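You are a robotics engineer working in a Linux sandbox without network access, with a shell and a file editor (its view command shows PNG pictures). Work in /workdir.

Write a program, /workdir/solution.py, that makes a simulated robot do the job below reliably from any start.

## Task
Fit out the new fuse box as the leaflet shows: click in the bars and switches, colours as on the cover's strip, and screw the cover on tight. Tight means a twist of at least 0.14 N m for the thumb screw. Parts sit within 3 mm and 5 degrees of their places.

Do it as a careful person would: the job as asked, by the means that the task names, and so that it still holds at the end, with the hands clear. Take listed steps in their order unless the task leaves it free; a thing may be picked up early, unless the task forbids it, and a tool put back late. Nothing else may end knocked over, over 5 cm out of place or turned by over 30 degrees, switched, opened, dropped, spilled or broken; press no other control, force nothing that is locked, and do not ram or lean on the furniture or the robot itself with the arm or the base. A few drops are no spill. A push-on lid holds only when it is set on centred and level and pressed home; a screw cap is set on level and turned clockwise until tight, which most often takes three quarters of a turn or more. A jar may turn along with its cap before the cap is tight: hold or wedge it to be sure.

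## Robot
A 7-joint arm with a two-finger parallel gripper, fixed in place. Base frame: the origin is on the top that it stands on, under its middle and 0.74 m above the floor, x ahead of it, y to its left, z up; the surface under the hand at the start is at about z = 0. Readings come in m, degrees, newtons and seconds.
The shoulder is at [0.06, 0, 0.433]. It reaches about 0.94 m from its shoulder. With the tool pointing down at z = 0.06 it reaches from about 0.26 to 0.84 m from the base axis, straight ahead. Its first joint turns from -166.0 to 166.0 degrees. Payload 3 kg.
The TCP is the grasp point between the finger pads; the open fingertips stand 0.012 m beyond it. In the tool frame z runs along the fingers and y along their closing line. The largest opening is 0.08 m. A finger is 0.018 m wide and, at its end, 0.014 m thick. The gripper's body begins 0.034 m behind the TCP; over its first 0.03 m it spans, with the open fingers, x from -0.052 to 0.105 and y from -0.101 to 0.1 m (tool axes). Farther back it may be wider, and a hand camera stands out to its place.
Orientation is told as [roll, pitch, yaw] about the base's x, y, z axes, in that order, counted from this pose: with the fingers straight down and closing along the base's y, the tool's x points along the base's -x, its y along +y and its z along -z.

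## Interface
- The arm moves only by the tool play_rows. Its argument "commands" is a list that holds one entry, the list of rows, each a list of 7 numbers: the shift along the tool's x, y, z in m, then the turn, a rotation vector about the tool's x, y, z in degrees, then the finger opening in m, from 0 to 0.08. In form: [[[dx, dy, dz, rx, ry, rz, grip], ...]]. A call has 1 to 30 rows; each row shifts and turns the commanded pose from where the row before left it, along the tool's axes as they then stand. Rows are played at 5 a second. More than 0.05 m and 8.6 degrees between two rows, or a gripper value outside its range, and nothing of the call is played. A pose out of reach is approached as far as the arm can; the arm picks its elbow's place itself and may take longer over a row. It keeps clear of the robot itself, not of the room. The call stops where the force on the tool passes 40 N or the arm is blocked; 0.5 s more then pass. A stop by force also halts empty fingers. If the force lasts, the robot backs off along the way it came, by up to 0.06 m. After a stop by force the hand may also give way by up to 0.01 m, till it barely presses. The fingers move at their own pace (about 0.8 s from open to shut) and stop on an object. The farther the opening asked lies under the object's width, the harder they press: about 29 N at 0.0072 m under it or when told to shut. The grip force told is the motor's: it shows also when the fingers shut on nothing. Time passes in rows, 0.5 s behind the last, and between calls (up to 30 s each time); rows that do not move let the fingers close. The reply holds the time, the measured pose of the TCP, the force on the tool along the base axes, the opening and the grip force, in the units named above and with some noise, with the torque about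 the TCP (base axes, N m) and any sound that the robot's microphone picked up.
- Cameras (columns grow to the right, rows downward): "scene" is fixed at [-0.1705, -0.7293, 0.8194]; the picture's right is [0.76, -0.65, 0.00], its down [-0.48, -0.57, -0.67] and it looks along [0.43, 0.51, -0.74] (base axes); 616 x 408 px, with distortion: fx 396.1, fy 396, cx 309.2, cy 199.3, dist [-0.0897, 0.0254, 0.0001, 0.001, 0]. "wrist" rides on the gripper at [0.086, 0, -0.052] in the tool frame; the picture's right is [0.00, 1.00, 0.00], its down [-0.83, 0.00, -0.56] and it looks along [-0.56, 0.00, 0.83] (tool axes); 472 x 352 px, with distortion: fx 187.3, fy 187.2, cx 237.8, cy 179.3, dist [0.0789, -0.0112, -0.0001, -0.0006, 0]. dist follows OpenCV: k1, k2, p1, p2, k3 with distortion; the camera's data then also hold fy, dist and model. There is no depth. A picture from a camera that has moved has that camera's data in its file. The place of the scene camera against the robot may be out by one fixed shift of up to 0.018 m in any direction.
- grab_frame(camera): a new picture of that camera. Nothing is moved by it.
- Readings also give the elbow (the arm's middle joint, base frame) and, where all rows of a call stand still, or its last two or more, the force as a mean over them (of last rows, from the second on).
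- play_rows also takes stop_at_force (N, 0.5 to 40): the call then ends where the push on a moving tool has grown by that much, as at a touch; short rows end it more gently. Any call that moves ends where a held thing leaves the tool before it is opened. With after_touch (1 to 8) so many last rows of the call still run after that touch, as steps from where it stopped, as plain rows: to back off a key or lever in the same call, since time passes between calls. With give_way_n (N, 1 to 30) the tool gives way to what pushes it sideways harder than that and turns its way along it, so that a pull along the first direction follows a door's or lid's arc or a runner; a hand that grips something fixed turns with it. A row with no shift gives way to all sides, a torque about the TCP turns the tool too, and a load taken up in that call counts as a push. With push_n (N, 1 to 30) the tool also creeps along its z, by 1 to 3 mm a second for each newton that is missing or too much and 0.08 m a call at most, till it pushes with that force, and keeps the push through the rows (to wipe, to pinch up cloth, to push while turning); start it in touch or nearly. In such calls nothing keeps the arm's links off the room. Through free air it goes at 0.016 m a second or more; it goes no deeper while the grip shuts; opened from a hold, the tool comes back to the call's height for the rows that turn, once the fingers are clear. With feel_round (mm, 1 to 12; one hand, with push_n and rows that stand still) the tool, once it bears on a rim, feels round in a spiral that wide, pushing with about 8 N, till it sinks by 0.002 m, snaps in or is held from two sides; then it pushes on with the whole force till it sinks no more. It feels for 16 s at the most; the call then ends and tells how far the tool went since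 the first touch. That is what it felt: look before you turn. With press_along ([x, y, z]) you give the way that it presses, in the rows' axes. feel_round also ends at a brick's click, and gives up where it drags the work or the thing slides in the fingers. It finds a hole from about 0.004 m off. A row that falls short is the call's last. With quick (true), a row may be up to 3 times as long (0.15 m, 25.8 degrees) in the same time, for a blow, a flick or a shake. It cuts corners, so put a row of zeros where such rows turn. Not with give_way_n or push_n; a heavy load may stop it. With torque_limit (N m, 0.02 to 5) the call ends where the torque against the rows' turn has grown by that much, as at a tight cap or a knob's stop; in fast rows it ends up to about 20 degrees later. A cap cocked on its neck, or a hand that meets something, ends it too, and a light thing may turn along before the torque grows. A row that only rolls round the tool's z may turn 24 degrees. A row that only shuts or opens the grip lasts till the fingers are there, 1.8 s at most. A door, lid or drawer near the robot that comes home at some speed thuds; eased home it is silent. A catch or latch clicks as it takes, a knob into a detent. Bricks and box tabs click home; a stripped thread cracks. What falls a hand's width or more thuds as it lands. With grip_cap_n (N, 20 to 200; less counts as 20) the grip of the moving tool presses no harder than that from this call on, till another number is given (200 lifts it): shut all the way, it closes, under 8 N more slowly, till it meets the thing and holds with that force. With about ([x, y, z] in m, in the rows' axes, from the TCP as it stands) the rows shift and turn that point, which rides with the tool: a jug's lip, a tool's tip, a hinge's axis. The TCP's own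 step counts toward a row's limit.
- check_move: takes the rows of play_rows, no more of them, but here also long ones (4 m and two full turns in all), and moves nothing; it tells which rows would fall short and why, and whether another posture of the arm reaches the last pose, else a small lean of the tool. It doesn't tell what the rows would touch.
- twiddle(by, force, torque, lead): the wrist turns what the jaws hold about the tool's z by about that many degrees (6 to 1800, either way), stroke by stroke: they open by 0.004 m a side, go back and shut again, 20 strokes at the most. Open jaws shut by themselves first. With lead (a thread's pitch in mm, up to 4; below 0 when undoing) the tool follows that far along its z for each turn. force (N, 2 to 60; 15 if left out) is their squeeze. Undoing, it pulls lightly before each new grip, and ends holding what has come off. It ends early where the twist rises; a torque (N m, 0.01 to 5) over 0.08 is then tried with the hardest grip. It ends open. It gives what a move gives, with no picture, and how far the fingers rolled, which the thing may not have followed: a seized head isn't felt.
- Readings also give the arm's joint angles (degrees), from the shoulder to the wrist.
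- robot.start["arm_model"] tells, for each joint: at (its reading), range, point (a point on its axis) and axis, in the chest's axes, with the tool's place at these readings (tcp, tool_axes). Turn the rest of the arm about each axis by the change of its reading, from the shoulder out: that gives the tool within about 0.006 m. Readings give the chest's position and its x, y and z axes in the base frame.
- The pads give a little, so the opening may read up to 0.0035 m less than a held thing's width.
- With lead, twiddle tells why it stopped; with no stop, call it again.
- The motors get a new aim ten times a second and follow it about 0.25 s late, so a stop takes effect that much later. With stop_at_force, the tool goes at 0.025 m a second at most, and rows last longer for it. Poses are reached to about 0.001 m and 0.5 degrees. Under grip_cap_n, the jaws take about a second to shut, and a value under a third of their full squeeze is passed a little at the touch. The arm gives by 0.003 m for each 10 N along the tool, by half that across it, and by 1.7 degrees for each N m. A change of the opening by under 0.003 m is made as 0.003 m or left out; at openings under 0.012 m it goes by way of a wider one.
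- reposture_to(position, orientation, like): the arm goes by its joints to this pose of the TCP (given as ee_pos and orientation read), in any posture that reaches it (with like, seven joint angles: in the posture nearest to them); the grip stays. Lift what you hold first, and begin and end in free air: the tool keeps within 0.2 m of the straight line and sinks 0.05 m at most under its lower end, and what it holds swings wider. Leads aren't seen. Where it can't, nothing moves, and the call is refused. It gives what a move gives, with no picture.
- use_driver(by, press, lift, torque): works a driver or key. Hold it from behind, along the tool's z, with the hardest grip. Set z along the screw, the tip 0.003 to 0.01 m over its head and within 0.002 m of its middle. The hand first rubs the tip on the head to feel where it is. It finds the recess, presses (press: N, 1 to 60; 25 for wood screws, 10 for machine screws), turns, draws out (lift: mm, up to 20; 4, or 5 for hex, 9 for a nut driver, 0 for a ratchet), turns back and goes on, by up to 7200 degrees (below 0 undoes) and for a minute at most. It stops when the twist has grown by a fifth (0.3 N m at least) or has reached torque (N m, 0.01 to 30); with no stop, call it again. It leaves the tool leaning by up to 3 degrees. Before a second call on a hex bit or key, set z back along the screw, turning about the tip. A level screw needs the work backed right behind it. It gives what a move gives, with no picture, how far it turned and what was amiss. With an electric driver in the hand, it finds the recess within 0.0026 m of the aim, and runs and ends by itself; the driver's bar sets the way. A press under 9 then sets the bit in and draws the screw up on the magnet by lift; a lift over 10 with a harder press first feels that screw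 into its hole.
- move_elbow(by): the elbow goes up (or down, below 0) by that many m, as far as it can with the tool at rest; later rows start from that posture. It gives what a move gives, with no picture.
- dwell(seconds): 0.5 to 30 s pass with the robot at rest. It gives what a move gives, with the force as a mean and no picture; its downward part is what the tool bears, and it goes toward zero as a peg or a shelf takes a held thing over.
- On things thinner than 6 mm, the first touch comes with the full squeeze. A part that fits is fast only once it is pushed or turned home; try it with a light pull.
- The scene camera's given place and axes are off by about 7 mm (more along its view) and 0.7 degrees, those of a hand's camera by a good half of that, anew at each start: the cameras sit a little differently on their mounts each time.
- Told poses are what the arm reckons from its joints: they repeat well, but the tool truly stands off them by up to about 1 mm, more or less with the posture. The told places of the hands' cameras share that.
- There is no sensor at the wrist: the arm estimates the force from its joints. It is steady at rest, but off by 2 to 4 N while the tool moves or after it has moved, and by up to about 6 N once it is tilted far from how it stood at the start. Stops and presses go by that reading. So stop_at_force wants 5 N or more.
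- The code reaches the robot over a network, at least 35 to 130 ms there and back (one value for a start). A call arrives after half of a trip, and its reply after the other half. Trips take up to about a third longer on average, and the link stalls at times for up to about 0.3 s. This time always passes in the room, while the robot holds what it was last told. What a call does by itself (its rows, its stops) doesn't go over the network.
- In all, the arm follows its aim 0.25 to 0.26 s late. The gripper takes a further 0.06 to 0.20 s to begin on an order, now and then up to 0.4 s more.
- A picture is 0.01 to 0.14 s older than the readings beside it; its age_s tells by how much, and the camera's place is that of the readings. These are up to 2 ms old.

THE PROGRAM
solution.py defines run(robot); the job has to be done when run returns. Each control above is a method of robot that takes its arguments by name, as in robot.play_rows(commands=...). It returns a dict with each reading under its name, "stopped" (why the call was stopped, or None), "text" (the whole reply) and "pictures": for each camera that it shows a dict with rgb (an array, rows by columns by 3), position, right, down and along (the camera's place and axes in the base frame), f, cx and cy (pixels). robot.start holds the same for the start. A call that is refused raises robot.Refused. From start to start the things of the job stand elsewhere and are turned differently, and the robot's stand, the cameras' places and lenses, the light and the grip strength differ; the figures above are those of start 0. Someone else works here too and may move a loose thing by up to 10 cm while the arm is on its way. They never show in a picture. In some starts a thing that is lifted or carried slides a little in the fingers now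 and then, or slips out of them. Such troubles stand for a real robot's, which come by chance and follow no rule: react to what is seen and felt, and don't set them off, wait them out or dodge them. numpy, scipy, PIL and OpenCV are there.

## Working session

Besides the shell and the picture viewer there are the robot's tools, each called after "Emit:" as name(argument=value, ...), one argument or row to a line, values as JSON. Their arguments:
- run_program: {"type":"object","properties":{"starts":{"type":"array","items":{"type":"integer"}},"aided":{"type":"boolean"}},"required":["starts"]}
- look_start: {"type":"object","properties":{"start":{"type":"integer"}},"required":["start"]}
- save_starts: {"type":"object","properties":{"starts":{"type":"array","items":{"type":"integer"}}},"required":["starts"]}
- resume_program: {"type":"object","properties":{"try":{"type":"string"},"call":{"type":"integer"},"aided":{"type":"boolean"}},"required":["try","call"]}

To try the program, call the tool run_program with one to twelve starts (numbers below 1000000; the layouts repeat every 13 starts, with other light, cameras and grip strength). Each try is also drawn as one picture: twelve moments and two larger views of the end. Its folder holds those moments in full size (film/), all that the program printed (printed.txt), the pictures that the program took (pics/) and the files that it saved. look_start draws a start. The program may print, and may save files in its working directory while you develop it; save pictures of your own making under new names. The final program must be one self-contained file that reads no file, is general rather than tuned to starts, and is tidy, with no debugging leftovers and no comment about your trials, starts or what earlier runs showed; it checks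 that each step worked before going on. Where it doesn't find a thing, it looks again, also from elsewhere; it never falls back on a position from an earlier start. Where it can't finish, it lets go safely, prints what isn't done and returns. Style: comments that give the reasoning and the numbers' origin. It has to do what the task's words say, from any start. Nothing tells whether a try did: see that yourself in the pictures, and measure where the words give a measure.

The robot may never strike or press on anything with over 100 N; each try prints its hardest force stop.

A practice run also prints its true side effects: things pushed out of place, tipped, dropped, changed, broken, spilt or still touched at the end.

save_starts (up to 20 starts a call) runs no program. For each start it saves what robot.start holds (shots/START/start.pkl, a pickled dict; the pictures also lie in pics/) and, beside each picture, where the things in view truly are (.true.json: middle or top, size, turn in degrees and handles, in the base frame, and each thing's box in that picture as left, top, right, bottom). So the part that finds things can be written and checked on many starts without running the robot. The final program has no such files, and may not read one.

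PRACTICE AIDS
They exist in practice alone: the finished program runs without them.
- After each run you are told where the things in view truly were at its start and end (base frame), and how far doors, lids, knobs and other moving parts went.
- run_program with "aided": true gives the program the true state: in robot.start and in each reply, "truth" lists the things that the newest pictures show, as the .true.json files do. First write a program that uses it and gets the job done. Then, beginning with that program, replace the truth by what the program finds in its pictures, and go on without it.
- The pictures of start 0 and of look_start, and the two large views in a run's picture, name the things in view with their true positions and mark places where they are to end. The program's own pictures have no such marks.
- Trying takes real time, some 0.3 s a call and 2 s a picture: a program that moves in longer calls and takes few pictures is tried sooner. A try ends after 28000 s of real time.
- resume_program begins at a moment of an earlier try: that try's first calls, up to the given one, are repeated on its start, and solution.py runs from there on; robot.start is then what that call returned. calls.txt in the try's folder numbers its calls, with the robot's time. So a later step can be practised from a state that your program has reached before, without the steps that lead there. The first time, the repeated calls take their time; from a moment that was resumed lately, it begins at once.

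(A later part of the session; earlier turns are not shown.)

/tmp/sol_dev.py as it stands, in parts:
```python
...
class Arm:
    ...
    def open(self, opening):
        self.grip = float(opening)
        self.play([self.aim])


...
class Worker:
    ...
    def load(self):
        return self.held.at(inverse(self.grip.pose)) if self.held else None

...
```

```bash
cd /workdir; cat src/a_geom.py src/e_bench.py; cat dev/hook.py; cat dev/lib.py; cat dev/lg; cat dev/lq; cat dev/ed.py
```

```text
import collections
import contextlib
import functools
import itertools
import math

import cv2
import numpy as np
from scipy.optimize import linear_sum_assignment
from scipy.spatial.transform import Rotation


# ------------------------------------------------------------------ poses (4 x 4, mm)

def shift(x=0.0, y=0.0, z=0.0):
    pose = np.eye(4)
    pose[:3, 3] = x, y, z
    return pose


def turn(x=0.0, y=0.0, z=0.0):
    """The turn by a rotation vector in degrees."""
    pose = np.eye(4)
    pose[:3, :3] = cv2.Rodrigues(np.radians([x, y, z]).astype(float))[0]
    return pose


def upright(x, y, yaw, z=0.0):
    return shift(x, y, z) @ turn(z=yaw)


def inverse(pose):
    back = np.eye(4)
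    back[:3, :3] = pose[:3, :3].T
    back[:3, 3] = -pose[:3, 3] @ pose[:3, :3]
    return back


def carry(pose, points):
    return np.asarray(points, float) @ pose[:3, :3].T + pose[:3, 3]


def twist(pose):
    """A pose as six numbers: its shift, then its rotation vector in degrees."""
    return np.r_[pose[:3, 3], Rotation.from_matrix(pose[:3, :3]).as_rotvec(degrees=True)]


def untwist(six):
    return shift(*six[:3]) @ turn(*six[3:])


def apart(a, b):
    """Distance (mm) and angle (degrees) between two poses."""
    six = twist(inverse(a) @ b)
    return np.linalg.norm(six[:3]), np.linalg.norm(six[3:])


def blend(a, b, share):
    return a @ untwist(twist(inverse(a) @ b) * share)


def yaw_of(pose):
    return math.degrees(math.atan2(pose[1, 0], pose[0, 0]))


def wrap(angle, middle=0.0):
    return (angle - middle + 180) % 360 - 180 + middle


def unit(vectors):
    return vectors / np.maximum(np.linalg.norm(vectors, axis=-1, keepdims=True), 1e-9)


# ------------------------------------------------------------------ what lies on the bench

NARROW, WIDE, SCREW, RACK = 'breaker', 'wide switch', 'thumb screw', 'screw rack'
# The leaflet's list of parts: colour and width in modules of each switch.
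SWITCHES = [('red', 2), ('purple', 2), ('green', 1), ('yellow', 1), ('orange', 1), *[('black', 1)] * 2, *[('blue', 1)] * 3]
# One model for each kind of thing, as it stands at the start, and how many the kit has.
MODELS = {model.name: model for model in (
    Thing('box', box_shape(), np.eye(4)), Thing('cover', cover_shape(), np.eye(4)),
    Thing('leaflet', leaflet_shape(), turn(x=60)), Thing(RACK, rack_shape(), np.eye(4)),
    Thing('neutral bar', bar_shape('blue'), np.eye(4)), Thing('earth bar', bar_shape('green'), np.eye(4)),
    Thing('busbar', busbar_shape(), np.eye(4)), Thing(WIDE, breaker_shape(2), np.eye(4)),
    Thing(NARROW, breaker_shape(1), np.eye(4)), Thing(SCREW, screw_shape(), np.eye(4)))}
KIT = {**dict.fromkeys(MODELS, 1), WIDE: 2, NARROW: 8, SCREW: 0}
RACK_HOLES = [shift(x, 0, 8) for x in (-25, 25)]


def evidence(share, count):
    """Above 1 for a real thing; clutter matches up to half of a model's edges."""
    return (share - .46) * math.sqrt(min(count, 100))


def in_view(thing, photos, others):
    """The share of a thing (of the leaflet: of its lower half) that at least one of the photos has a free view of."""
    points = carry(thing.pose, thing.shape.points[::7])
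    points, seen = points[points[:, 2] < 140], False
    for photo in photos:
        rays = points - photo.pose[:3, 3]
        depth = render(photo.pose[:3, 3], unit(rays), others)[0]
        seen |= photo.inside(photo.project(points), 12) & (depth > np.linalg.norm(rays, axis=1))
    return seen.mean()


def candidates(model, photos, others, centre, reach, most=6):
    """Things like the model that the photos show round centre, each with the evidence for it."""
    found, eye = [], photos[0].eye
    finder, fix = Finder(model, photos, others), eye.fix
    coarse = round(finder.cell * 1.3)
    # One long edge, such as the table's, fits any model whose other edges are out of view.
    poses = [pose for _, pose in finder.search(centre, reach)
             if np.linalg.norm((pose[:3, 3] - SHOULDER)[:2]) < 920 and in_view(model.at(pose), photos, others) > .65]
    for pose in poses[:most]:
        if finder.cell > 5:
            pose = max(finder.peaks(pose[:2, 3], 40), key=lambda peak: peak[0], default=(0, pose))[1]
        for flip in (0, 180) if len(finder.yaws) < 36 else (0,):
            thing = model.at(pose @ turn(z=flip))
            (share,), (count,) = fit([thing], photos, others, radii=(coarse, .7 * coarse, 4, 3, 2, 2), calibrate=not eye.calibrated)
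            if evidence(share, count) > 1 and not any(overlap(thing, other) for other in others) and in_view(thing, photos, others) > .6:
                colours = colours_of(thing, model.shape.tone, photos, others)
                # A nearly whole outline counts even where shade or print spoils the colour.
                if evidence(share, count) > 4 or colours and np.median(affinity(np.concatenate(colours), model.shape.tone)) > .3:
                    found.append((evidence(share, count), thing))
            eye.fix = fix
    return sorted(found, key=lambda pair: -pair[0])


class Bench:
    """The loose things that have been found, kept up to date from wrist photos.

    A part that has been fitted becomes part of the box's shape."""

    def __init__(self):
        self.things, self.wanted = [], dict(KIT)

    def named(self, *names):
        return [thing for thing in self.things if thing.name in names]

    @property
    def box(self):
        return self.named('box')[0]

    @property
    def tall(self):
        """What reaches into the height of travel."""
        return [STAND] + self.named('leaflet') + [bar for bar in self.named('busbar') if abs(bar.pose[2, 0]) > .9]

    def but(self, *things):
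        return [STAND] + [thing for thing in self.things if thing not in things and not thing.lost]

    def missing(self, names=KIT):
        return [name for name in names if len(self.named(name)) < self.wanted[name]]

    def discover(self, names, photos, centre=(400, 0), reach=700):
        """Add what the photos show of the kinds still missing, the surest first."""
        found = [pair for name in self.missing(names) for pair in candidates(
            MODELS[name], photos, self.but(), centre, reach, 4 + 5 * (self.wanted[name] - len(self.named(name))))]
        for strength, thing in sorted(found, key=lambda pair: -pair[0]):
            if self.missing([thing.name]) and not any(overlap(thing, other) for other in self.but()):
                thing.doubtful = strength < 2.5
                # A bar looks the same from both ends; as it is laid out, it points the way that the box does.
                if thing.name in BAR_SEATS and thing.pose[:3, 0] @ self.box.pose[:3, 0] < 0:
                    thing.pose = thing.pose @ turn(z=180)
                self.things.append(thing)
                self.note_colour(thing, photos)
                if thing.colours:
                    self.refresh(thing, photos)

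    def note_colour(self, thing, photos):
        """A switch's model takes on the colour seen; with a wrong one its two ends would be confused."""
        if thing.name in (NARROW, WIDE):
            modules = 1 + (thing.name == WIDE)
            thing.colours += colours_of(MODELS[thing.name].at(thing.pose), 'paint', photos, self.but(thing))
            if thing.colours:
                thing.shape = breaker_shape(modules, min((colour for colour, width in SWITCHES if width == modules),
                                                         key=lambda colour: hue_cost(thing.colours, colour)))

    def refresh(self, thing, photos):
        """Fit a thing anew. True if it is seen, False if it is gone, None if the photos can't tell."""
        others, tries, starts = self.but(thing), [], [np.eye(4)]
        if thing.name in (NARROW, WIDE) and thing.pose[2, 2] > .9:
            starts.append(turn(z=180))
        elif thing.name in ('box', 'cover'):
            # Their long edges fit just as well when they have moved lengthwise.
            starts += [shift(x) for x in (-9, 9, -18, 18)]
        for start in starts:
            moved = thing.at(thing.pose @ start)
            (share,), (count,) = fit([moved], photos, others, (5, 5, .02, .02, .02, 4), (8, 5, 3, 2, 2))
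            tries.append((share, count, moved.pose))
            if share > .8 and len(starts) > 2:
                break
        share, count, pose = max(tries, key=lambda one: one[0])
        # Where a thing is expected, less will do than in a search.
        if evidence(share + .15, count) > 1:
            thing.pose = pose
            self.note_colour(thing, photos)
            return True
        return False if count > 30 and share < .33 else None

    def join(self, thing, pose):
        self.things.remove(thing)
        self.wanted[thing.name] -= 1
        self.box.shape = self.box.shape.joined(thing.shape, pose)


class Table:
    """Where a thing may be set down: among the things that stand on the table, and on like wood near them."""
    CELL = 10

    def __init__(self, things, photos):
        self.grid = square_grid((350, 0), 80, self.CELL, 0)
        feet = np.concatenate([carry(thing.pose, thing.shape.vertices) for thing in things])
        among = cv2.fillConvexPoly(np.zeros(self.grid.shape[:2], np.uint8), cv2.convexHull(self.cells(feet[feet[:, 2] < 20])), 1)
        views, votes = np.zeros((2, *among.shape))
        hues = [shade(photo.sample(photo.project(self.grid), cv2.blur(photo.image, (3, 3))))[..., 1:] for photo in photos]
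        seen = [photo.inside(photo.project(self.grid)) & (photo.sample(photo.project(self.grid), photo.free_of([STAND, *things])) > .9)
                for photo in photos]
        wood = np.median(np.concatenate([hue[mask & (among > 0)] for hue, mask in zip(hues, seen)]), 0)
        for hue, mask in zip(hues, seen):
            views += mask
            votes += mask & (np.linalg.norm(hue - wood, axis=-1) < .5 * np.linalg.norm(wood))
        bare = cv2.medianBlur(np.uint8((votes > .6 * views) | among), 5) & cv2.dilate(among, np.ones((41, 41)))
        for thing in things:
            if thing.name == 'leaflet':
                # It stands at the back, where a wall may be near.
                bare[(self.grid - thing.pose[:3, 3]) @ unit(thing.pose[:3, 1] * (1, 1, 0)) > 60] = 0
        self.mask = cv2.erode(bare, np.ones((3, 3)))

    def cells(self, points):
        return np.round((points[:, :2] - self.grid[0, 0, :2]) / self.CELL).astype(np.int32).clip(0, len(self.grid) - 1)

    def bears(self, thing):
        """Whether the middle two thirds of the thing lie over the table."""
        columns, rows = self.cells(thing.middle + (carry(thing.pose, thing.shape.vertices) - thing.middle) * .7).T
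        return self.mask[rows, columns].all()


def read_strip(cover, photos, others):
    """The switches' colours and places along the rail, as the cover's strip shows them."""
    colours = [colour for colour, modules in SWITCHES for _ in range(modules)]
    places = (np.arange(len(colours)) - (len(colours) - 1) / 2) * MODULE
    costs = []
    for x in places:
        patch = Thing('patch', Shape([label(x - 6.5, x + 6.5, STRIP_Y - 2.5, STRIP_Y + 2.5, COVER_TOP, 'paint')]), cover.pose)
        samples = colours_of(patch, 'paint', photos, others)
        if not samples:
            return None
        costs.append([hue_cost(samples, colour) for colour in colours])
    order = [colours[k] for k in linear_sum_assignment(costs)[1]]
    slots = []
    while order:
        colour, modules = order[0], dict(SWITCHES)[order[0]]
        if order[:modules] != [colour] * modules:
            return None
        slots.append((colour, modules, places[:modules].mean()))
        order, places = order[modules:], places[modules:]
    return slots



# ================= development hook =================
import pickle,time,traceback,sys
np.set_printoptions(precision=1,suppress=True,linewidth=200)
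_LOG=open('log.txt','w');_D=[0];_X=[0];_N=[0];_P=[0];_J=[None];_T0=time.process_time()
def log(*a): print(f'{_N[0]:4d} '+' '*_D[0],*a,file=_LOG,flush=True)
def _f(x):
    if isinstance(x,Thing): return f'{x.name}@{twist(x.pose).round(1)}'
    if isinstance(x,np.ndarray): return str(twist(x).round(1)) if x.shape==(4,4) else str(x.round(1))
    if isinstance(x,(list,tuple)): return '['+','.join(_f(v) for v in x[:3])+']'
    if isinstance(x,float): return f'{x:.2f}'
    return '' if callable(x) or hasattr(x,'__next__') or isinstance(x,(Photo,dict)) else str(x)
def _wrap(cls,name,after=None):
    f=getattr(cls,name)
    def g(self,*a,**k):
        log(name,*map(_f,a));_D[0]+=1
        try:
            r=f(self,*a,**k)
            if after: after(self,r,*a)
            return r
        except Trouble as t:
            if not hasattr(t,'told'): t.told=1;log('TROUBLE',t)
            raise
        finally: _D[0]-=1
    setattr(cls,name,g)
def _state(job):
    return dict(things=[(t.name,t.shape.prisms,t.pose,t.colours,t.lost) for t in job.bench.things],wanted=job.bench.wanted,fix=job.eye.fix,mount=job.eye.mount,
      table=job.table and (job.table.grid,job.table.mask),slots=job.slots,done=job.done,call=_N[0],aim=job.arm.aim,pose=job.arm.pose,grip=job.arm.grip,
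      held=job.held and job.bench.things.index(job.held),hold=job.grip and tuple(job.grip))
def _restore(job,s):
    job.bench.things=[]
    for n,p,T,c,l in s['things']:
        t=Thing(n,Shape(p),T);t.colours,t.lost=c,l;job.bench.things.append(t)
    job.bench.wanted=s['wanted'];job.eye.fix=s['fix'];job.eye.mount=s['mount'];job.eye.calibrated=True;job.slots=s['slots'];job.done=s['done']
    job.table=Table.__new__(Table);job.table.grid,job.table.mask=s['table'];job.arm.grip=s['grip']
    job.held=None if s['held'] is None else job.bench.things[s['held']];job.grip=s['hold'] and Grip(*s['hold'])
class _Spy:
    def __init__(s,r): s.r=r;s.start=r.start;s.Refused=r.Refused
    def __getattr__(s,n):
        def g(**k):
            r=getattr(s.r,n)(**k);_N[0]+=1
            o={a:b for a,b in k.items() if a not in('commands','press_along')}
            if n=='grab_frame':
                _P[0]+=1
                if _J[0].table: pickle.dump(dict(pic=dict(r['pictures']['wrist']),pose=_J[0].arm.pose,width=_J[0].arm.width,state={**_state(_J[0]),'table':None,'things':[(*t[:3],[],t[4]) for t in _state(_J[0])['things']]}),open(f'p{_N[0]:04d}.pkl','wb'))
                else: pickle.dump(dict(pic=dict(r['pictures']['wrist']),pose=_J[0].arm.pose,width=_J[0].arm.width),open(f'p{_N[0]:04d}.pkl','wb'))
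                log('photo')
            elif n=='check_move':
                if 'fall short' in r['text']: log('CHECK',r['text'][:260].replace('\n',' '))
            elif o or r['stopped'] or r.get('heard') or n!='play_rows':
                log('>',n[:7],o,np.array(r['ee_pos'])*1000,'F',r['ft_force'],'w',round(r['width']*1000,1),'STOP '+str(r['stopped'])[:110] if r['stopped'] else '','HEARD '+str(r['heard']) if r.get('heard') else '',' | '.join(l for l in r['text'].split('\n') if not l.startswith(('joint','mean f','stops so','clock','ee_pos','ft_force','width','elbow','chest','heard','stopped','grasp_f'))) if n in('twiddle','reposture_to') or 'feel_round' in k or 'torque_limit' in k else '')
            return r
        return g
def _things(job,*_):
    log('fix',_f(job.eye.fix),'cpu',round(time.process_time()-_T0))
    for t in job.bench.things: log(_f(t),min(('blue','black','green','yellow','orange','red','purple'),key=lambda c:hue_cost(t.colours,c)) if t.colours else '')
_wrap(Job,'survey',_things)
for _n in 'untwist shift_cover complete set_aside drag put_down make_way fit_bar fit_switch fit_cover bring fit_screw'.split():
    if hasattr(Job,_n): _wrap(Job,_n)
_wrap(Job,'find_again',lambda j,r,t:log('found',_f(t)))
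_wrap(Job,'read_cover',lambda j,r:log(j.slots and [s[0] for s in j.slots]))
_wrap(Job,'place_box',lambda j,r:log('merit',round(box_merit(j.bench.box.pose,j.bench.tall)),_f(j.bench.box)))
_wrap(Job,'grasp',lambda j,r,*a:log('NO REACH') if not r else log('grip',_f(j.grip.pose@FINGERS_DOWN),'w',round(j.arm.width,1),'q',j.arm.reply['joint angles']))
_wrap(Job,'push_home',lambda j,r,*a:log('clicked' if r else 'NO CLICK',_f(inverse(j.bench.box.pose)@j.held.pose)))
_wrap(Job,'tighten',lambda j,r,*a:(j.rise(),j.photo(),log('tight',r,list(j.arm.reply))))
_fit=fit;_last=[]
def fit(things,*a,**k):
    r=_fit(things,*a,**k);_last.append((round(float(r[0][0]),2),int(r[1][0])));return r
_refresh=Bench.refresh
def _r(self,t,ph):
    T=t.pose;_last.clear();r=_refresh(self,t,ph);d=apart(T,t.pose)
    if r is False or d[0]>2 or d[1]>2 or t.name=='box': log('refresh',t.name,r,_last,'moved',twist(inverse(T)@t.pose).round(1))
    return r
Bench.refresh=_r
_mh=Job.measure_hold
def _m(self,ph):
    T=self.grip.pose;_last.clear();_mh(self,ph);log('hold',_last,_f(self.grip.pose@FINGERS_DOWN))
Job.measure_hold=_m
_play=Arm.play
def _p(self,poses,**o):
    r=_play(self,poses,**o)
    if not r and not self.reply['stopped'] and 'push_n' not in o: log('SHORT',_f(poses[-1]),_f(self.pose),self.reply['joint angles'],self.reply['text'][:200].replace('\n',' '))
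    return r
Arm.play=_p
_persist=Job.persist;_K=[0]
def _ps(self,action,*a):
    _K[0]+=1;pickle.dump(_state(self),open(f's{_K[0]:02d}.pkl','wb'));log('=== step',_K[0],'clock',self.arm.reply['clock'],'cpu',round(time.process_time()-_T0))
    if _K[0]>STOP_AFTER: raise Trouble('dev stop')
    if _K[0]>=SKIP_TO: _persist(self,action,*a)
Job.persist=_ps
_init=Job.__init__
def _i(self,robot):
    _init(self,robot);_J[0]=self
    if STATE: s=pickle.loads(STATE);_restore(self,s);_N[0]=s['call']+_X[0]
Job.__init__=_i
_run=run
def run(robot):
    spy=_Spy(robot)
    if STATE:
        Job.survey=lambda s:None
        if 'wrist' not in robot.start.get('pictures',{}): spy.start={**robot.start,'pictures':robot.grab_frame(camera='wrist')['pictures']};_X[0]=1
    try: _run(spy)
    except Exception: log(traceback.format_exc());print(traceback.format_exc()[-600:])
    log('END photos',_P[0],'cpu',round(time.process_time()-_T0),'clock',_J[0].arm.reply['clock'])
"""offline helpers: exec the sources, load saved photos and truth"""
import glob,pickle,json,sys,time,os
_src=''.join(open(f).read() for f in sorted(glob.glob('/workdir/src/[a-z]_*.py')))
open('/tmp/sol_dev.py','w').write(_src)
exec(compile(_src,'/tmp/sol_dev.py','exec'))
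np.set_printoptions(precision=2,suppress=True,linewidth=170)
MOUNT=np.eye(4);MOUNT[:3,:3]=Rotation.from_matrix(np.array([[0,1,0],[-.827,0,-.5622],[-.5622,0,.827]]).T).as_matrix();MOUNT[:3,3]=86.5,0,-52
def load(files,eye=None):
    out=[]
    for f in files:
        d=pickle.load(open(f,'rb'))
        if 'pose' not in d:
            d['pose']=shift(*np.array(d['ee'])*1000);d['pose'][:3,:3]=Rotation.from_euler('xyz',d['ori'],degrees=True).as_matrix();d['pose']=d['pose']@FINGERS_DOWN;d['width']*=1000
        if eye is None: eye=Eye(inverse(d['pose'])@camera_pose(d['pic']))
        p=Photo(d['pic'],eye,d['pose'][:3,3],d['width']);p.name=f.split('/')[-1][:-4];p.d=d;out.append(p)
    return out
def truth(n):
    out=[]
    for t in json.load(open(f'/workdir/shots/{n%13}/pics/000_scene.true.json'))['things']:
        T=upright(t['centre'][0]*1000,t['centre'][1]*1000,t['yaw']);nm=t['name']
        if nm=='back box': out.append(Thing('box',box_shape(),T))
        elif nm=='front cover': out.append(Thing('cover',cover_shape(),T))
        elif nm=='busbar': out.append(Thing(nm,busbar_shape(),T))
        elif nm.endswith(' bar'): out.append(Thing(nm,bar_shape(BAR_SEATS[nm][3]),T))
        elif nm=='thumb screw':
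            if not any(o.name==RACK for o in out): out+= [Thing(RACK,rack_shape(),T@shift(25)),Thing(SCREW,screw_shape(),T@shift(0,0,8)),Thing(SCREW,screw_shape(),T@shift(50,0,8))]
        elif nm=='screw rack': pass
        else:
            c={'mains':'red','trip':'purple'}.get(nm.split()[0],nm.split()[0])
            out.append(MODELS[WIDE if c in('red','purple') else NARROW].at(T));out[-1].colour=c
    return out
def draw(photo,things,sc=3,crop=None,at=None,others=()):
    im=cv2.resize(np.ascontiguousarray((photo.image[:,:,::-1]*215).clip(0,255).astype(np.uint8)),None,fx=sc,fy=sc,interpolation=cv2.INTER_CUBIC)
    for t in things:
        o=Outline(photo,t,[x for x in (*things,*others) if x is not t],spacing=2)
        if not len(o.points): continue
        o.match(2);uv=photo.project(carry(t.pose,o.points))
        for q,s,f,off in zip((uv+.5)*sc-.5,o.strong,o.found,o.offsets):
            cv2.circle(im,(int(q[0]*8),int(q[1]*8)),7,((0,255,0) if f and abs(off)<1 else (0,0,255)) if s else (255,200,0),-1,cv2.LINE_AA,3)
    if crop:
        c=photo.project(things[0].middle if at is None else np.array(at,float))*sc; im=cv2.getRectSubPix(im,(crop,crop) if np.isscalar(crop) else crop,(float(c[0]),float(c[1])))
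    return im
from sheet import sheet
def show(ims,cols,scale=1,names=None): sheet(ims,cols,scale,'/workdir/v/a.png',names)
def pv(T): return np.r_[T[:3,3],yaw_of(T)].round(2)
def edge_report(thing,photos,others=(),least=12,thr=.25):
    sh=thing.shape;eid=np.cumsum(np.r_[0,np.diff(sh.ranks)!=1]);key={tuple(p.round(3))+tuple(t.round(2)):e for p,t,e in zip(sh.points,sh.tangents,eid)}
    rows={};bias=[]
    for ph in photos:
        o=Outline(ph,thing,others,spacing=2)
        if not len(o.points): continue
        o.match(3);m,a,_=o.equations()
        for i in np.nonzero(o.weights>.15)[0]:
            rows.setdefault(key[tuple(o.points[i].round(3))+tuple(o.tangents[i].round(2))],[]).append((*a[i,:3],m[i],o.strong[i]))
            if o.strong[i]: bias.append(m[i]*np.sign(o.change[i].sum()))
    print('bias toward dark px',np.median(bias).round(3))
    for e,r in rows.items():
        r=np.array(r)
        if len(r)<least: continue
        d=np.zeros(3)
        for _ in range(8):
            w=1/(1+((r[:,3]+r[:,:3]@d)/.3)**2);d=-np.linalg.solve(r[:,:3].T@(r[:,:3]*w[:,None])+np.eye(3)*.3,r[:,:3].T@(w*r[:,3]))
        P=sh.points[eid==e]
        if np.linalg.norm(d)>thr: print(P.mean(0),'t',sh.tangents[eid==e][0].round(0),'n',len(r),'S' if r[:,4].mean()>.5 else '-','move',d,'fit',w.mean().round(2))
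def state(f):
    """photo + bench as the program had them when it took that photo"""
    d=pickle.load(open(f,'rb'));s=d['state'];eye=Eye(s['mount']);eye.fix=s['fix'];eye.calibrated=True
    ph=load([f],eye)[0];b=Bench()
    for n,p,T,c,l in s['things']:
        t=Thing(n,Shape(p),T);t.lost=l;b.things.append(t)
    b.held=None if s['held'] is None else b.things[s['held']];b.grip=s['hold'] and Grip(*s['hold'])
    return ph,b
def shapefit(build,par,obs,sig=1.0,radii=(4,3,3,2,2,2)):
    """obs: [thing, photos, others, slack(6, own axes)]; par: dict"""
    names=list(par);p0=np.array([par[k] for k in names],float);p=p0.copy();n=len(p);homes=[o[0].pose for o in obs];st=np.zeros((len(obs),6))
    for rad in radii:
        sh=build(**dict(zip(names,p)));D=[]
        for k in range(n):
            q=p.copy();q[k]+=1e-4;s2=build(**dict(zip(names,q)))
            if len(s2.points)!=len(sh.points): q[k]-=2e-4;s2=build(**dict(zip(names,q)))
            D.append((s2.points-sh.points)/(q[k]-p[k]))
        D=np.stack(D,-1);key={tuple(a.round(4))+tuple(t.round(2)):i for i,(a,t) in enumerate(zip(sh.points,sh.tangents))}
        rows=[];W=[];M=[];hit=[]
        for j,(t,phs,oth,slack) in enumerate(obs):
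            t.shape=sh;h=[]
            for ph in phs:
                o=Outline(ph,t,oth,spacing=2)
                if not len(o.points): continue
                o.match(rad);m,a,_=o.equations();idx=[key[tuple(a_.round(4))+tuple(t_.round(2))] for a_,t_ in zip(o.points,o.tangents)]
                R=np.zeros((len(m),n+6*len(obs)));R[:,:n]=np.einsum('ij,ijk->ik',a[:,:3],D[idx]);R[:,n+6*j:n+6*j+6]=a
                rows.append(R);W.append(o.weights);M.append(m);h+=list((o.found&(abs(o.offsets)<1))[o.strong])
            hit.append(np.mean(h) if h else 0)
        R=np.concatenate(rows);W=np.concatenate(W);M=np.concatenate(M);K=np.r_[np.full(n,1/sig**2),np.concatenate([1/np.array(o[3],float)**2 for o in obs])];x0=np.r_[p-p0,st.ravel()];d=np.zeros(len(K))
        for _ in range(5):
            w=W/(1+((M+R@d)/max(.4,rad/4))**2);A=R.T@(R*w[:,None])+np.diag(K);d=-np.linalg.solve(A,R.T@(w*M)+K*x0)
        p+=d[:n];st+=d[n:].reshape(-1,6)
        for o,hm,s in zip(obs,homes,st): o[0].pose=hm@untwist(s)
    sd=np.sqrt(np.diag(np.linalg.inv(A)));shapefit.p=p
    print(' '.join(f'{k}={v:.2f}({s:.2f})' for k,v,s in zip(names,p,sd)));print('hit',np.round(hit,2));return st
def sstate(f):
    s=pickle.load(open(f,'rb'));tb=Table.__new__(Table);tb.grid,tb.mask=s['table'];b=Bench()
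    for n,p,T,c,l in s['things']:
        t=Thing(n,Shape(p),T);t.lost=l;t.colours=c;b.things.append(t)
    return b,tb
#!/bin/bash
# lg RUN [width] : compact log
f=$(ls -d /workdir/runs/$1*/ | head -1)log.txt
grep -v ' photo$\|complete \[[a-z ]*\]$' $f | sed -E 's/ +/ /g; s/\[ /[/g; s/-0\. /0 /g; s/\. / /g; s/stopped in row [0-9]+: //; s/; the commanded pose is now.* (HEARD|orient)/ \1/; s/play_ro //; s/stop_at_force/saf/; s/the force on the tool changed by as much as was asked.*/touch/' | cut -c1-${2:-170}
#!/bin/bash
# lq RUN [width]: only the unusual lines
/workdir/dev/lg $1 ${2:-150} | grep -v "^ *[0-9]* > {'saf': 9}.*w [0-9.]* $\|^ *[0-9]* bring\|^ *[0-9]* grasp \|^ *[0-9]* hold\|refresh box [TN]\|push_home\|^ *[0-9]* > {'push_n'.*\(w [0-9.]* \(HEARD snap \)\?$\|it sank\)\|refresh .* True.*moved \[[-0-9. ]* \(-\?17[5-9]\|-\?180\|-\?[0-4]\)\(\.[0-9]\)\? *\]\|^ *[0-9]* [a-z ]*@\|make_way\|fit_switch\|NO REACH\|> move_el"
def sub(f,a,b,n=1):
    f='/workdir/'+(f if '/' in f else {'a':'src/a_geom.py','b':'src/b_shapes.py','c':'src/c_vision.py','d':'src/d_arm.py','e':'src/e_bench.py','f':'src/f_plan.py','g':'src/g_hands.py','h':'src/h_job.py'}[f])
    s=open(f).read();assert s.count(a)>=1,(f,a);open(f,'w').write(s.replace(a,b) if n==0 else s.replace(a,b,n))
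def between(f,a,b,new):
    f='/workdir/'+(f if '/' in f else {'a':'src/a_geom.py','b':'src/b_shapes.py','c':'src/c_vision.py','d':'src/d_arm.py','e':'src/e_bench.py','f':'src/f_plan.py','g':'src/g_hands.py','h':'src/h_job.py'}[f])
    s=open(f).read();i=s.index(a);j=s.index(b,i) if b else len(s);open(f,'w').write(s[:i]+new+s[j:])
```

```bash
cd /workdir; cat src/b_shapes.py; ls dev; cat dev/mk.py
```

```text
# ------------------------------------------------------------------ shapes

# Rough colours (red, green, blue as shares of white). They only say which way
# the colour changes across an edge.
TONES = dict(white=(1, 1, 1), dark=(.22, .21, .21), steel=(.85, .86, .88), grey=(.36, .35, .36),
             wood=(.85, .68, .47), board=(.55, .4, .24), brass=(.68, .52, .2), copper=(.5, .3, .2),
             table=(.54, .42, .33), paint=(.5, .42, .58), red=(.95, .35, .33), purple=(.62, .45, .8),
             blue=(.33, .48, .78), green=(.33, .6, .33), yellow=(.98, .85, .35), orange=(.98, .65, .38),
             black=(.3, .3, .3))
EDGE_STEP = 2.0


def block(x0, x1, y0, y1, z0, z1, tone):
    x0, x1, y0, y1 = *sorted((x0, x1)), *sorted((y0, y1))
    return np.array([(x0, y0), (x1, y0), (x1, y1), (x0, y1)], float), z0, z1, tone


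def rod(x, y, radius, z0, z1, tone, sides=12):
    angles = np.arange(sides) * 2 * math.pi / sides
    radius *= 2 / (1 + math.cos(math.pi / sides))
    return np.c_[x + radius * np.cos(angles), y + radius * np.sin(angles)], z0, z1, tone


def label(x0, x1, y0, y1, z, tone):
    return block(x0, x1, y0, y1, z - .1, z + .1, tone)


class Shape:
    """A union of upright convex prisms, kept as bounding planes and as points along the edges.

    The first prism's tone is the one that the shape is known by."""

    def __init__(self, prisms):
        self.prisms, self.tone = prisms, prisms[0][3]
        planes, self.first, self.corners, tones, edges = [], [], [], [], []
        for outline, z0, z1, tone in prisms:
            self.first.append(len(planes))
            self.corners.append(np.array([(*corner, z) for corner in outline for z in (z0, z1)]))
            planes += [(0, 0, 1, z1), (0, 0, -1, -z0)]
            for a, b in zip(outline, np.roll(outline, -1, 0)):
                normal = unit(np.array([b[1] - a[1], a[0] - b[0]]))
                planes.append((*normal, 0, normal @ a))
                edges.append(((*a, z1), (*b, z1)))
                if z1 - z0 > 1:
                    edges += [((*a, z0), (*b, z0)), ((*a, z0), (*a, z1))]
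            tones += [TONES[tone]] * (len(outline) + 2)
        planes = np.array(planes, np.float32)
        self.normals, self.offsets, self.tones = planes[:, :3], planes[:, 3], np.array(tones)
        self.owner = np.searchsorted(self.first, np.arange(len(planes)), 'right') - 1
        points, tangents, ranks = [], [], []
        for a, b in np.array(edges, float):
            count = max(1, round(np.linalg.norm(b - a) / EDGE_STEP))
            points.append(a + np.outer((np.arange(count) + .5) / count, b - a))
            tangents.append(np.tile(unit(b - a), (count, 1)))
            ranks.append(np.arange(count) - count // 2)
        self.points, self.tangents, self.ranks = map(np.concatenate, (points, tangents, ranks))
        self.low, self.high = self.points.min(0), self.points.max(0)
        self.middle = (self.low + self.high) / 2
        self.radius = np.linalg.norm(self.high - self.middle)
        self.vertices = np.concatenate(self.corners)

    def joined(self, other, pose):
        """This shape with another standing upright in it."""
        return Shape(self.prisms + [(outline @ pose[:2, :2].T + pose[:2, 3], z0 + pose[2, 3], z1 + pose[2, 3], tone)
                                    for outline, z0, z1, tone in other.prisms])

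    def near(self, points, margin):
        return ((points > self.low - margin) & (points < self.high + margin)).all(1)

    def distance(self, points):
        """How far each point lies outside (negative inside); a little short at corners."""
        heights = points.astype(np.float32) @ self.normals.T - self.offsets
        return np.maximum.reduceat(heights, self.first, 1).min(1)

    def trace(self, origin, rays):
        """Where rays from one point first meet the shape: distance (inf for none) and plane."""
        slope = rays.astype(np.float32) @ self.normals.T
        slope[abs(slope) < 1e-7] = 1e-7
        at = (self.offsets - self.normals @ origin.astype(np.float32)) / slope
        entries = np.where(slope < 0, at, -np.inf)
        enter = np.maximum.reduceat(entries, self.first, 1)
        leave = np.minimum.reduceat(np.where(slope > 0, at, np.inf), self.first, 1)
        enter[(enter >= leave) | (enter <= 0)] = np.inf
        prism = enter.argmin(1)
        plane = np.where(self.owner == prism[:, None], entries, -np.inf).argmax(1)
        return enter.min(1), plane


class Thing:
    """A shape at a pose in the base frame."""

    def __init__(self, name, shape, pose):
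        self.name, self.shape, self.pose = name, shape, pose
        self.colours, self.lost, self.fresh, self.doubtful = [], False, False, False

    def at(self, pose):
        return Thing(self.name, self.shape, pose)

    @property
    def middle(self):
        return carry(self.pose, self.shape.middle)

    @property
    def bounds(self):
        vertices = carry(self.pose, self.shape.vertices)
        return vertices.min(0), vertices.max(0)


def gap(a, b, enough=30.0):
    """Clearance between two things, counted up to enough.

    Convex bodies overlap only if an edge of one enters the other."""
    (low_a, high_a), (low_b, high_b) = a.bounds, b.bounds
    if max((low_a - high_b).max(), (low_b - high_a).max()) > enough:
        return enough
    least = enough
    for one, other in ((a, b), (b, a)):
        points = carry(inverse(other.pose) @ one.pose, one.shape.points)
        points = points[other.shape.near(points, enough)]
        if len(points):
            least = min(least, float(other.shape.distance(points).min()))
    return least


def overlap(a, b):
    """Whether two things would fill the same space, with the inner halves of their prisms."""
    return any(other.shape.distance(carry(inverse(other.pose) @ one.pose, np.concatenate(
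        [np.r_[(corners + corners.mean(0)) / 2, [corners.mean(0)]] for corners in one.shape.corners]))).min() < -1.5
        for one, other in ((a, b), (b, a))) or gap(a, b, 1) < -3


def room(things, others, enough=30.0):
    return min((gap(thing, other, enough) for thing in things for other in others), default=enough)


def lowest(things):
    return min(thing.bounds[0][2] for thing in things)


# The kit's sizes in mm, measured in pictures of it. Every part has its origin under its middle.
# In the box and the cover x runs along the rail and +y is the side of the earth and neutral bars.
MODULE = 18
FLOOR, CLIP_TOP, RIM, POST_TOP, POST_X = 17.5, 22.5, 45.0, 76.0, 133.0
ON_RAIL = 30.5
BAR_SEATS = {'neutral bar': (60, 60, 40, 'blue'), 'earth bar': (-60, 60, 40, 'green'),
             'busbar': (-18, -34, 81, 'orange')}


def box_shape():
    parts = [block(-147.3, 147.3, -82.3, 82.3, 13, FLOOR, 'white'), block(-167.1, 167.1, -99.5, 99.5, 0, 13, 'board'),
             block(-108.7, 108.7, -17.6, 17.6, 34.4, 35.2, 'steel'), block(-108.7, 108.7, -12, 12, FLOOR, 34.4, 'steel')]
    for side in (-1, 1):
        parts += [block(-150, 150, side * 82.3, side * 84.9, 13, RIM, 'white'),
                  block(side * 147.3, side * 150, -82.3, 82.3, 13, RIM, 'white'),
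                  block(side * 108.7, side * 115.6, -19.7, 19.7, 29, 48.8, 'steel'),
                  rod(side * POST_X, 0, 8, FLOOR, 62, 'white'), rod(side * POST_X, 0, 7.8, 62, POST_TOP, 'brass'),
                  rod(side * POST_X, 0, 2.5, POST_TOP - .1, POST_TOP + .1, 'dark', 8)]
    for x, y, half, tone in BAR_SEATS.values():
        length, width = (25, 5) if half < 50 else (30, 4.5)
        parts.append(label(x - length, x + length, y - width, y + width, FLOOR, tone))
        for end in (-1, 1):
            inner, outer = x + end * (half + .6), x + end * (half + 3.2)
            parts.append(block(inner, outer, y - 9.2, y + 9.2, FLOOR, CLIP_TOP, 'white'))
            parts += [block(inner - end * 7, inner, y + side * 6.6, y + side * 9.2, FLOOR, CLIP_TOP, 'white') for side in (-1, 1)]
    return Shape(parts)


@functools.cache
def breaker_shape(modules, tone='paint'):
    half = modules * MODULE / 2 - .15
    parts = [block(-half, half, -26, 41, 5.7, 44, 'white'), block(-half, half, -41, -26, 11.3, 44, 'white'),
             block(-half, half, -26, -18, 0, 5.7, 'white'), block(-half, half, 18, 41, 0, 5.7, 'white'),
             block(-half, half, -22.5, 22.5, 44, 62, 'white'),
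             label(1.2 - half, half - 1.2, 1.5, 20.9, 62, tone), label(2.4 - half, half - 2.4, -17.9, -2.2, 62, 'dark'),
             block(3 - half, half - 3, -17, -10.2, 62, 69.5, tone)]
    for x in (np.arange(modules) - (modules - 1) / 2) * MODULE:
        parts += [rod(x, y, 3.7, 43.9, 44.1, 'grey', 8) for y in (-32, 32)]
    return Shape(parts)


def bar_shape(tone):
    return Shape([block(-40, 40, -6, 6, 0, 20, tone), block(-37, 37, -4, 4, 20, 29, 'brass')])


def busbar_shape():
    pins = [block(k * MODULE - 2, k * MODULE + 2, -.6, .6, 11, 23, 'copper') for k in range(-4, 5)]
    return Shape([block(-81, 81, -6, 6, 0, 11, 'grey')] + pins)


COVER_TOP, HANDLE_Y, STRIP_Y = 33.3, -46.0, 33.2


def cover_shape():
    under = COVER_TOP - 2
    parts = [block(-50, 50, HANDLE_Y - 5, HANDLE_Y + 5, COVER_TOP, 49, 'white'),
             label(-107.3, 107.3, STRIP_Y - 3.9, STRIP_Y + 3.9, COVER_TOP, 'paint'),
             label(-45, 45, 62.5, 73.7, COVER_TOP, 'yellow')]
    for side in (-1, 1):
        parts += [block(-150, 150, side * 23.4, side * 85, under, COVER_TOP, 'white'),
                  block(side * 109, side * 150, -23.4, 23.4, under, COVER_TOP, 'white'),
                  block(-150, 150, side * 82.5, side * 85, 0, under, 'white'),
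                  block(side * 147.5, side * 150, -82.5, 82.5, 0, under, 'white'),
                  rod(side * POST_X, 0, 3.3, COVER_TOP - .1, COVER_TOP + .1, 'dark', 8)]
    return Shape(parts)


def rack_shape():
    return Shape([block(-45, 45, -22, 22, 0, 22, 'wood')])


def leaflet_shape():
    return Shape([block(-210, 210, 3, 305, -3, 0, 'white')])


def screw_shape():
    return Shape([rod(0, 0, 10.7, 19, 29, 'dark', 16), rod(0, 0, 2.5, 0, 19, 'steel', 8)])


@functools.cache
def finger_shape(opening, extra=0.0):
    """Both fingers in the tool frame: pads 18 x 14 up to 12 beyond the TCP, thicker behind them, then their slide."""
    parts = [block(-32, 32, -101, 101, -45, -34, 'dark')]
    for side in (-1, 1):
        for z0, z1, thick in ((-8, 12 + extra, 14), (-15, -8, 20), (-34, -15, 27)):
            parts.append(block(-9 - extra, 9 + extra, side * (opening / 2 - extra), side * (opening / 2 + thick + extra),
                               z0, z1, 'dark'))
    return Shape(parts)


# The hand's body within the bounds that the robot's description gives, its camera, and the wrist.
PALM = Shape([block(-32, 32, -101, 101, -110, -34, 'white'), block(-52, 105, -28, 28, -110, -34, 'dark'),
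              rod(0, 0, 65, -330, -110, 'white', 8)])


# The plate that the arm stands on overhangs the table; behind it stands a mast.
STAND = Thing('stand', Shape([block(-210, 140, -130, 230, 70, 100, 'dark'), rod(0, 0, 110, 0, 70, 'steel'),
                              rod(60, 0, 75, 100, 400, 'white'), rod(-170, 180, 30, 100, 900, 'dark')]), np.eye(4))


base.py
boxpar.pkl
c1.py
c2.py
c3.py
e1.py
e2.py
e3.py
e4.py
e5.py
e6.py
e7.py
e8.py
e9.py
e_.py
ed.py
fits010.pkl
fix11.npy
h11.npy
h11b.npy
hook.py
leaf.pkl
leaf0.npy
leaf1.npy
leaf10.npy
leaf11.npy
leaf12.npy
leaf2.npy
leaf3.npy
leaf4.npy
leaf5.npy
leaf6.npy
leaf7.npy
leaf8.npy
leaf9.npy
lg
lib.py
lq
map.py
mk.py
ov.py
sheet.py
slid.py
t1.py
t10.py
t11.py
t12.py
t13.py
t14.py
t15.py
t16.py
t17.py
t18.py
t19.py
t2.py
t20.py
t21.py
t22.py
t23.py
t24.py
t3.py
t4.py
t5.py
t6.py
t7.py
t8.py
t9.py
vis0.py
"""mk.py [final] | [stop=N] [state=runs/X/sNN.pkl] [extra=file]"""
import sys,glob,pickle,os
os.chdir('/workdir')
o=dict(a.split('=') for a in sys.argv[1:] if '=' in a)
s=''.join(open(f).read() for f in sorted(glob.glob('src/[0a-z]_*.py')))
if 'final' not in sys.argv:
    if 'extra' in o: s+='\n'+open(o['extra']).read()
    st=None;k=0
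    if 'state' in o:
        d=pickle.load(open(o['state'],'rb'))
        if 'pic' in d:
            d=d['state'];f=[f for f in sorted(glob.glob(os.path.dirname(o['state'])+'/s[0-9]*.pkl')) if pickle.load(open(f,'rb'))['call']<=d['call']][-1];e=pickle.load(open(f,'rb'));d['table']=e['table'];o['state']=f
            d['things']=[(*t[:3],min((u for u in e['things'] if u[0]==t[0]),key=lambda u:abs(u[2]-t[2]).sum())[3],t[4]) for t in d['things']]
        st=pickle.dumps(d);k=int(o['state'][-6:-4]);print('resume at call',d['call'],'step',k)
    s+=f'\nSTOP_AFTER={o.get("stop",99)}\nSKIP_TO={k}\nSTATE={st!r}\n'+open('dev/hook.py').read()
open('solution.py','w').write(s);compile(s,'solution.py','exec')
```

```bash
cd /workdir; ls runs | tail -15; dev/lq 025_start28 230 | grep -n "SHORT\|CHECK\|untwist\|reposture\|TROUBLE\|=== step\|merit" | awk 'NR<=45' | cut -c1-260
```

```text
022_start25
023_start15
024_start15
025_start26
025_start27
025_start28
025_start29
025_start30
025_start31
025_start32
025_start33
025_start34
025_start35
025_start36
025_start37
2: 18 untwist
4: 36 untwist
8: 42 === step 1 clock 117.4 cpu 124
11: 51 === step 2 clock 128.7 cpu 125
13: 52 merit 25 box@[536.7 214.2 0 0.1 0 -139.6]
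14: 52 === step 3 clock 129.7 cpu 125
21: 76 untwist
24: 94 === step 4 clock 209.7 cpu 126
29: 118 === step 5 clock 257.3 cpu 127
33: 140 === step 6 clock 294.9 cpu 129
35: 145 TROUBLE the wide switch is not as it seemed
39: 172 === step 7 clock 339.3 cpu 136
42: 196 === step 8 clock 372.8 cpu 138
45: 220 === step 9 clock 406.6 cpu 140
48: 243 === step 10 clock 440.6 cpu 142
54: 281 === step 11 clock 503.7 cpu 149
58: 289 untwist
60: 299 untwist
65: 323 === step 12 clock 577.4 cpu 152
68: 346 === step 13 clock 613.8 cpu 157
74: 370 untwist
77: 387 === step 14 clock 685.7 cpu 163
80: 410 === step 15 clock 723.7 cpu 168
82: 418 untwist
83: 419 SHORT [479.9 -9 400 86.8 -157.5 -0.2] [323.4 -5.8 260.2 86.7 -157.4 -0.1] [89.9, 9.3, -96.9, 149.4, -163.0, -33.1, 100.8] clock: 739.8 ee_pos: [0.3234, -0.0058, 0.2602] orientation: [0.2, 0.2, 57.7] ft_force: [0.9, -1.2, -2.1
84: 420 CHECK would fall short: row 3, 4, 5, 6, 7, 8, 9, 10, 11, 12, 13, 14, 15, 16, 17, 18, 19 (row 3: joint 5, 6 at its end (1 is at the shoulder); short by 0.019 m and 1.0 degrees; another posture of the arm reaches the last pose)
85: 420 untwist
86: 421 SHORT [479.9 -9.2 400 86.7 -157.4 -0.1] [323 -5.7 261.6 -86.8 157.5 -0.4] [93.4, 9.6, -100.6, 149.8, -162.6, -32.9, 100.3] clock: 741.2 ee_pos: [0.323, -0.0057, 0.2616] orientation: [-0.3, 0.0, 57.7] ft_force: [1.8, 0.4, -1.8
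87: 422 CHECK would fall short: row 3, 4, 5, 6, 7, 8, 9, 10, 11, 12, 13, 14, 15, 16, 17, 18, 19, 20 (row 3: joint 5, 6 at its end (1 is at the shoulder); short by 0.008 m and 2.0 degrees; another posture of the arm reaches the last p
88: 422 TROUBLE the breaker does not get to its place
90: 423 untwist
91: 424 SHORT [479.9 -9.1 400 -86.8 157.5 -0.4] [322.9 -5.8 262.8 -86.6 157.3 -0.9] [97.9, 8.9, -104.5, 150.0, -164.2, -32.6, 102.2] clock: 743.3 ee_pos: [0.3229, -0.0058, 0.2628] orientation: [-0.7, -0.1, 57.7] ft_force: [1.2, -0.4,
92: 425 CHECK would fall short: row 4, 5 (row 4: joint 5, 6 at its end (1 is at the shoulder); short by 0.009 m and 2.0 degrees; another posture of the arm reaches the last pose)
93: 425 untwist
94: 426 SHORT [479.9 -9.3 400 -86.6 157.3 -0.9] [322.9 -5.7 264.2 -86.6 157.3 -0.9] [98.9, 9.3, -105.8, 150.0, -163.7, -32.9, 101.6] clock: 744.6 ee_pos: [0.3229, -0.0057, 0.2642] orientation: [-0.7, -0.1, 57.7] ft_force: [1.3, -0.6,
95: 427 CHECK would fall short: row 4, 5 (row 4: joint 5, 6 at its end (1 is at the shoulder); short by 0.01 m and 2.0 degrees; another posture of the arm reaches the last pose)
97: 427 untwist
98: 428 SHORT [479.9 -9.1 400 -86.6 157.3 -0.9] [322.5 -5.7 265.3 -86.4 156.9 -1.4] [101.1, 10.2, -108.3, 150.5, -162.4, -32.8, 100.1] clock: 746.0 ee_pos: [0.3225, -0.0057, 0.2653] orientation: [-1.2, -0.3, 57.7] ft_force: [1.8, -0.
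99: 429 CHECK would fall short: row 3, 4, 5, 6, 7, 8, 9, 10, 11, 12, 13 (row 3: joint 5, 6 at its end (1 is at the shoulder); short by 0.009 m and 1.0 degrees; another posture of the arm reaches the last pose)
100: 429 untwist
101: 430 SHORT [479.9 -9.1 400 -86.4 156.9 -1.4] [322.5 -5.8 267.2 -86.4 156.9 -1.4] [104.6, 9.2, -111.2, 150.3, -164.5, -32.8, 102.6] clock: 747.3 ee_pos: [0.3225, -0.0058, 0.2672] orientation: [-1.2, -0.3, 57.7] ft_force: [2.6, 0.7,
102: 431 CHECK would fall short: row 3, 4, 5, 6, 7, 8, 9, 10, 11, 12, 13 (row 3: joint 5, 6 at its end (1 is at the shoulder); short by 0.01 m and 1.0 degrees; another posture of the arm reaches the last pose)
104: 431 untwist
105: 432 SHORT [479.9 -9.3 400 -86.4 156.9 -1.4] [322.4 -6 268 -86.2 156.6 -0.9] [105.4, 9.2, -112.6, 150.4, -163.7, -32.9, 101.3] clock: 748.6 ee_pos: [0.3224, -0.006, 0.268] orientation: [-1.1, -0.8, 57.7] ft_force: [1.8, 1.2, -0.4]
106: 433 CHECK would fall short: row 3, 4, 5, 6, 7, 8, 9, 10, 11, 12, 13 (row 3: joint 5, 6 at its end (1 is at the shoulder); short by 0.01 m and 1.0 degrees; another posture of the arm reaches the last pose)
```

```bash
cd /workdir; python - <<'E'
import pickle
s=pickle.load(open('shots/0/start.pkl','rb'))
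import pprint
pprint.pprint(s['arm_model'],width=200)
print([k for k in s])
E
```

```text
{'at': [-52.01, -6.41, -1.57, 145.8, -0.34, 40.49, -53.3],
 'axis': [[0.0, 0.0, 1.0], [0.7881, 0.6155, 0.0], [-0.0687, 0.088, 0.9938], [0.8046, 0.5938, 0.0031], [0.3884, -0.5223, -0.7592], [0.802, 0.5974, -0.0007], [0.0006, -0.0021, -1.0]],
 'point': [[0.06, 0.0, 0.0], [0.06, 0.0, 0.0], [0.0383, 0.0278, 0.3141], [0.0869, -0.0382, 0.3233], [0.2731, -0.2892, 0.0854], [0.2731, -0.2892, 0.0854], [0.3258, -0.36, -0.0214]],
 'range': [[-164.0, 164.0], [-99.0, 99.0], [-164.0, 164.0], [6.0, 174.0], [-164.0, 164.0], [-33.0, 179.0], [-209.0, 119.0]],
 'slides': [False, False, False, False, False, False, False],
 'tcp': [0.3258, -0.3602, -0.1214],
 'tool_axes': [[-1.0, 0.0003, -0.0006], [0.0003, 1.0, -0.0021], [0.0006, -0.0021, -1.0]]}
['stopped', 'text', 'clock', 'ee_pos', 'orientation', 'ft_force', 'ft_torque', 'width', 'grasp_force', 'joint angles', 'elbow', 'chest position', 'chest axes', 'pictures', 'arm_model']
```

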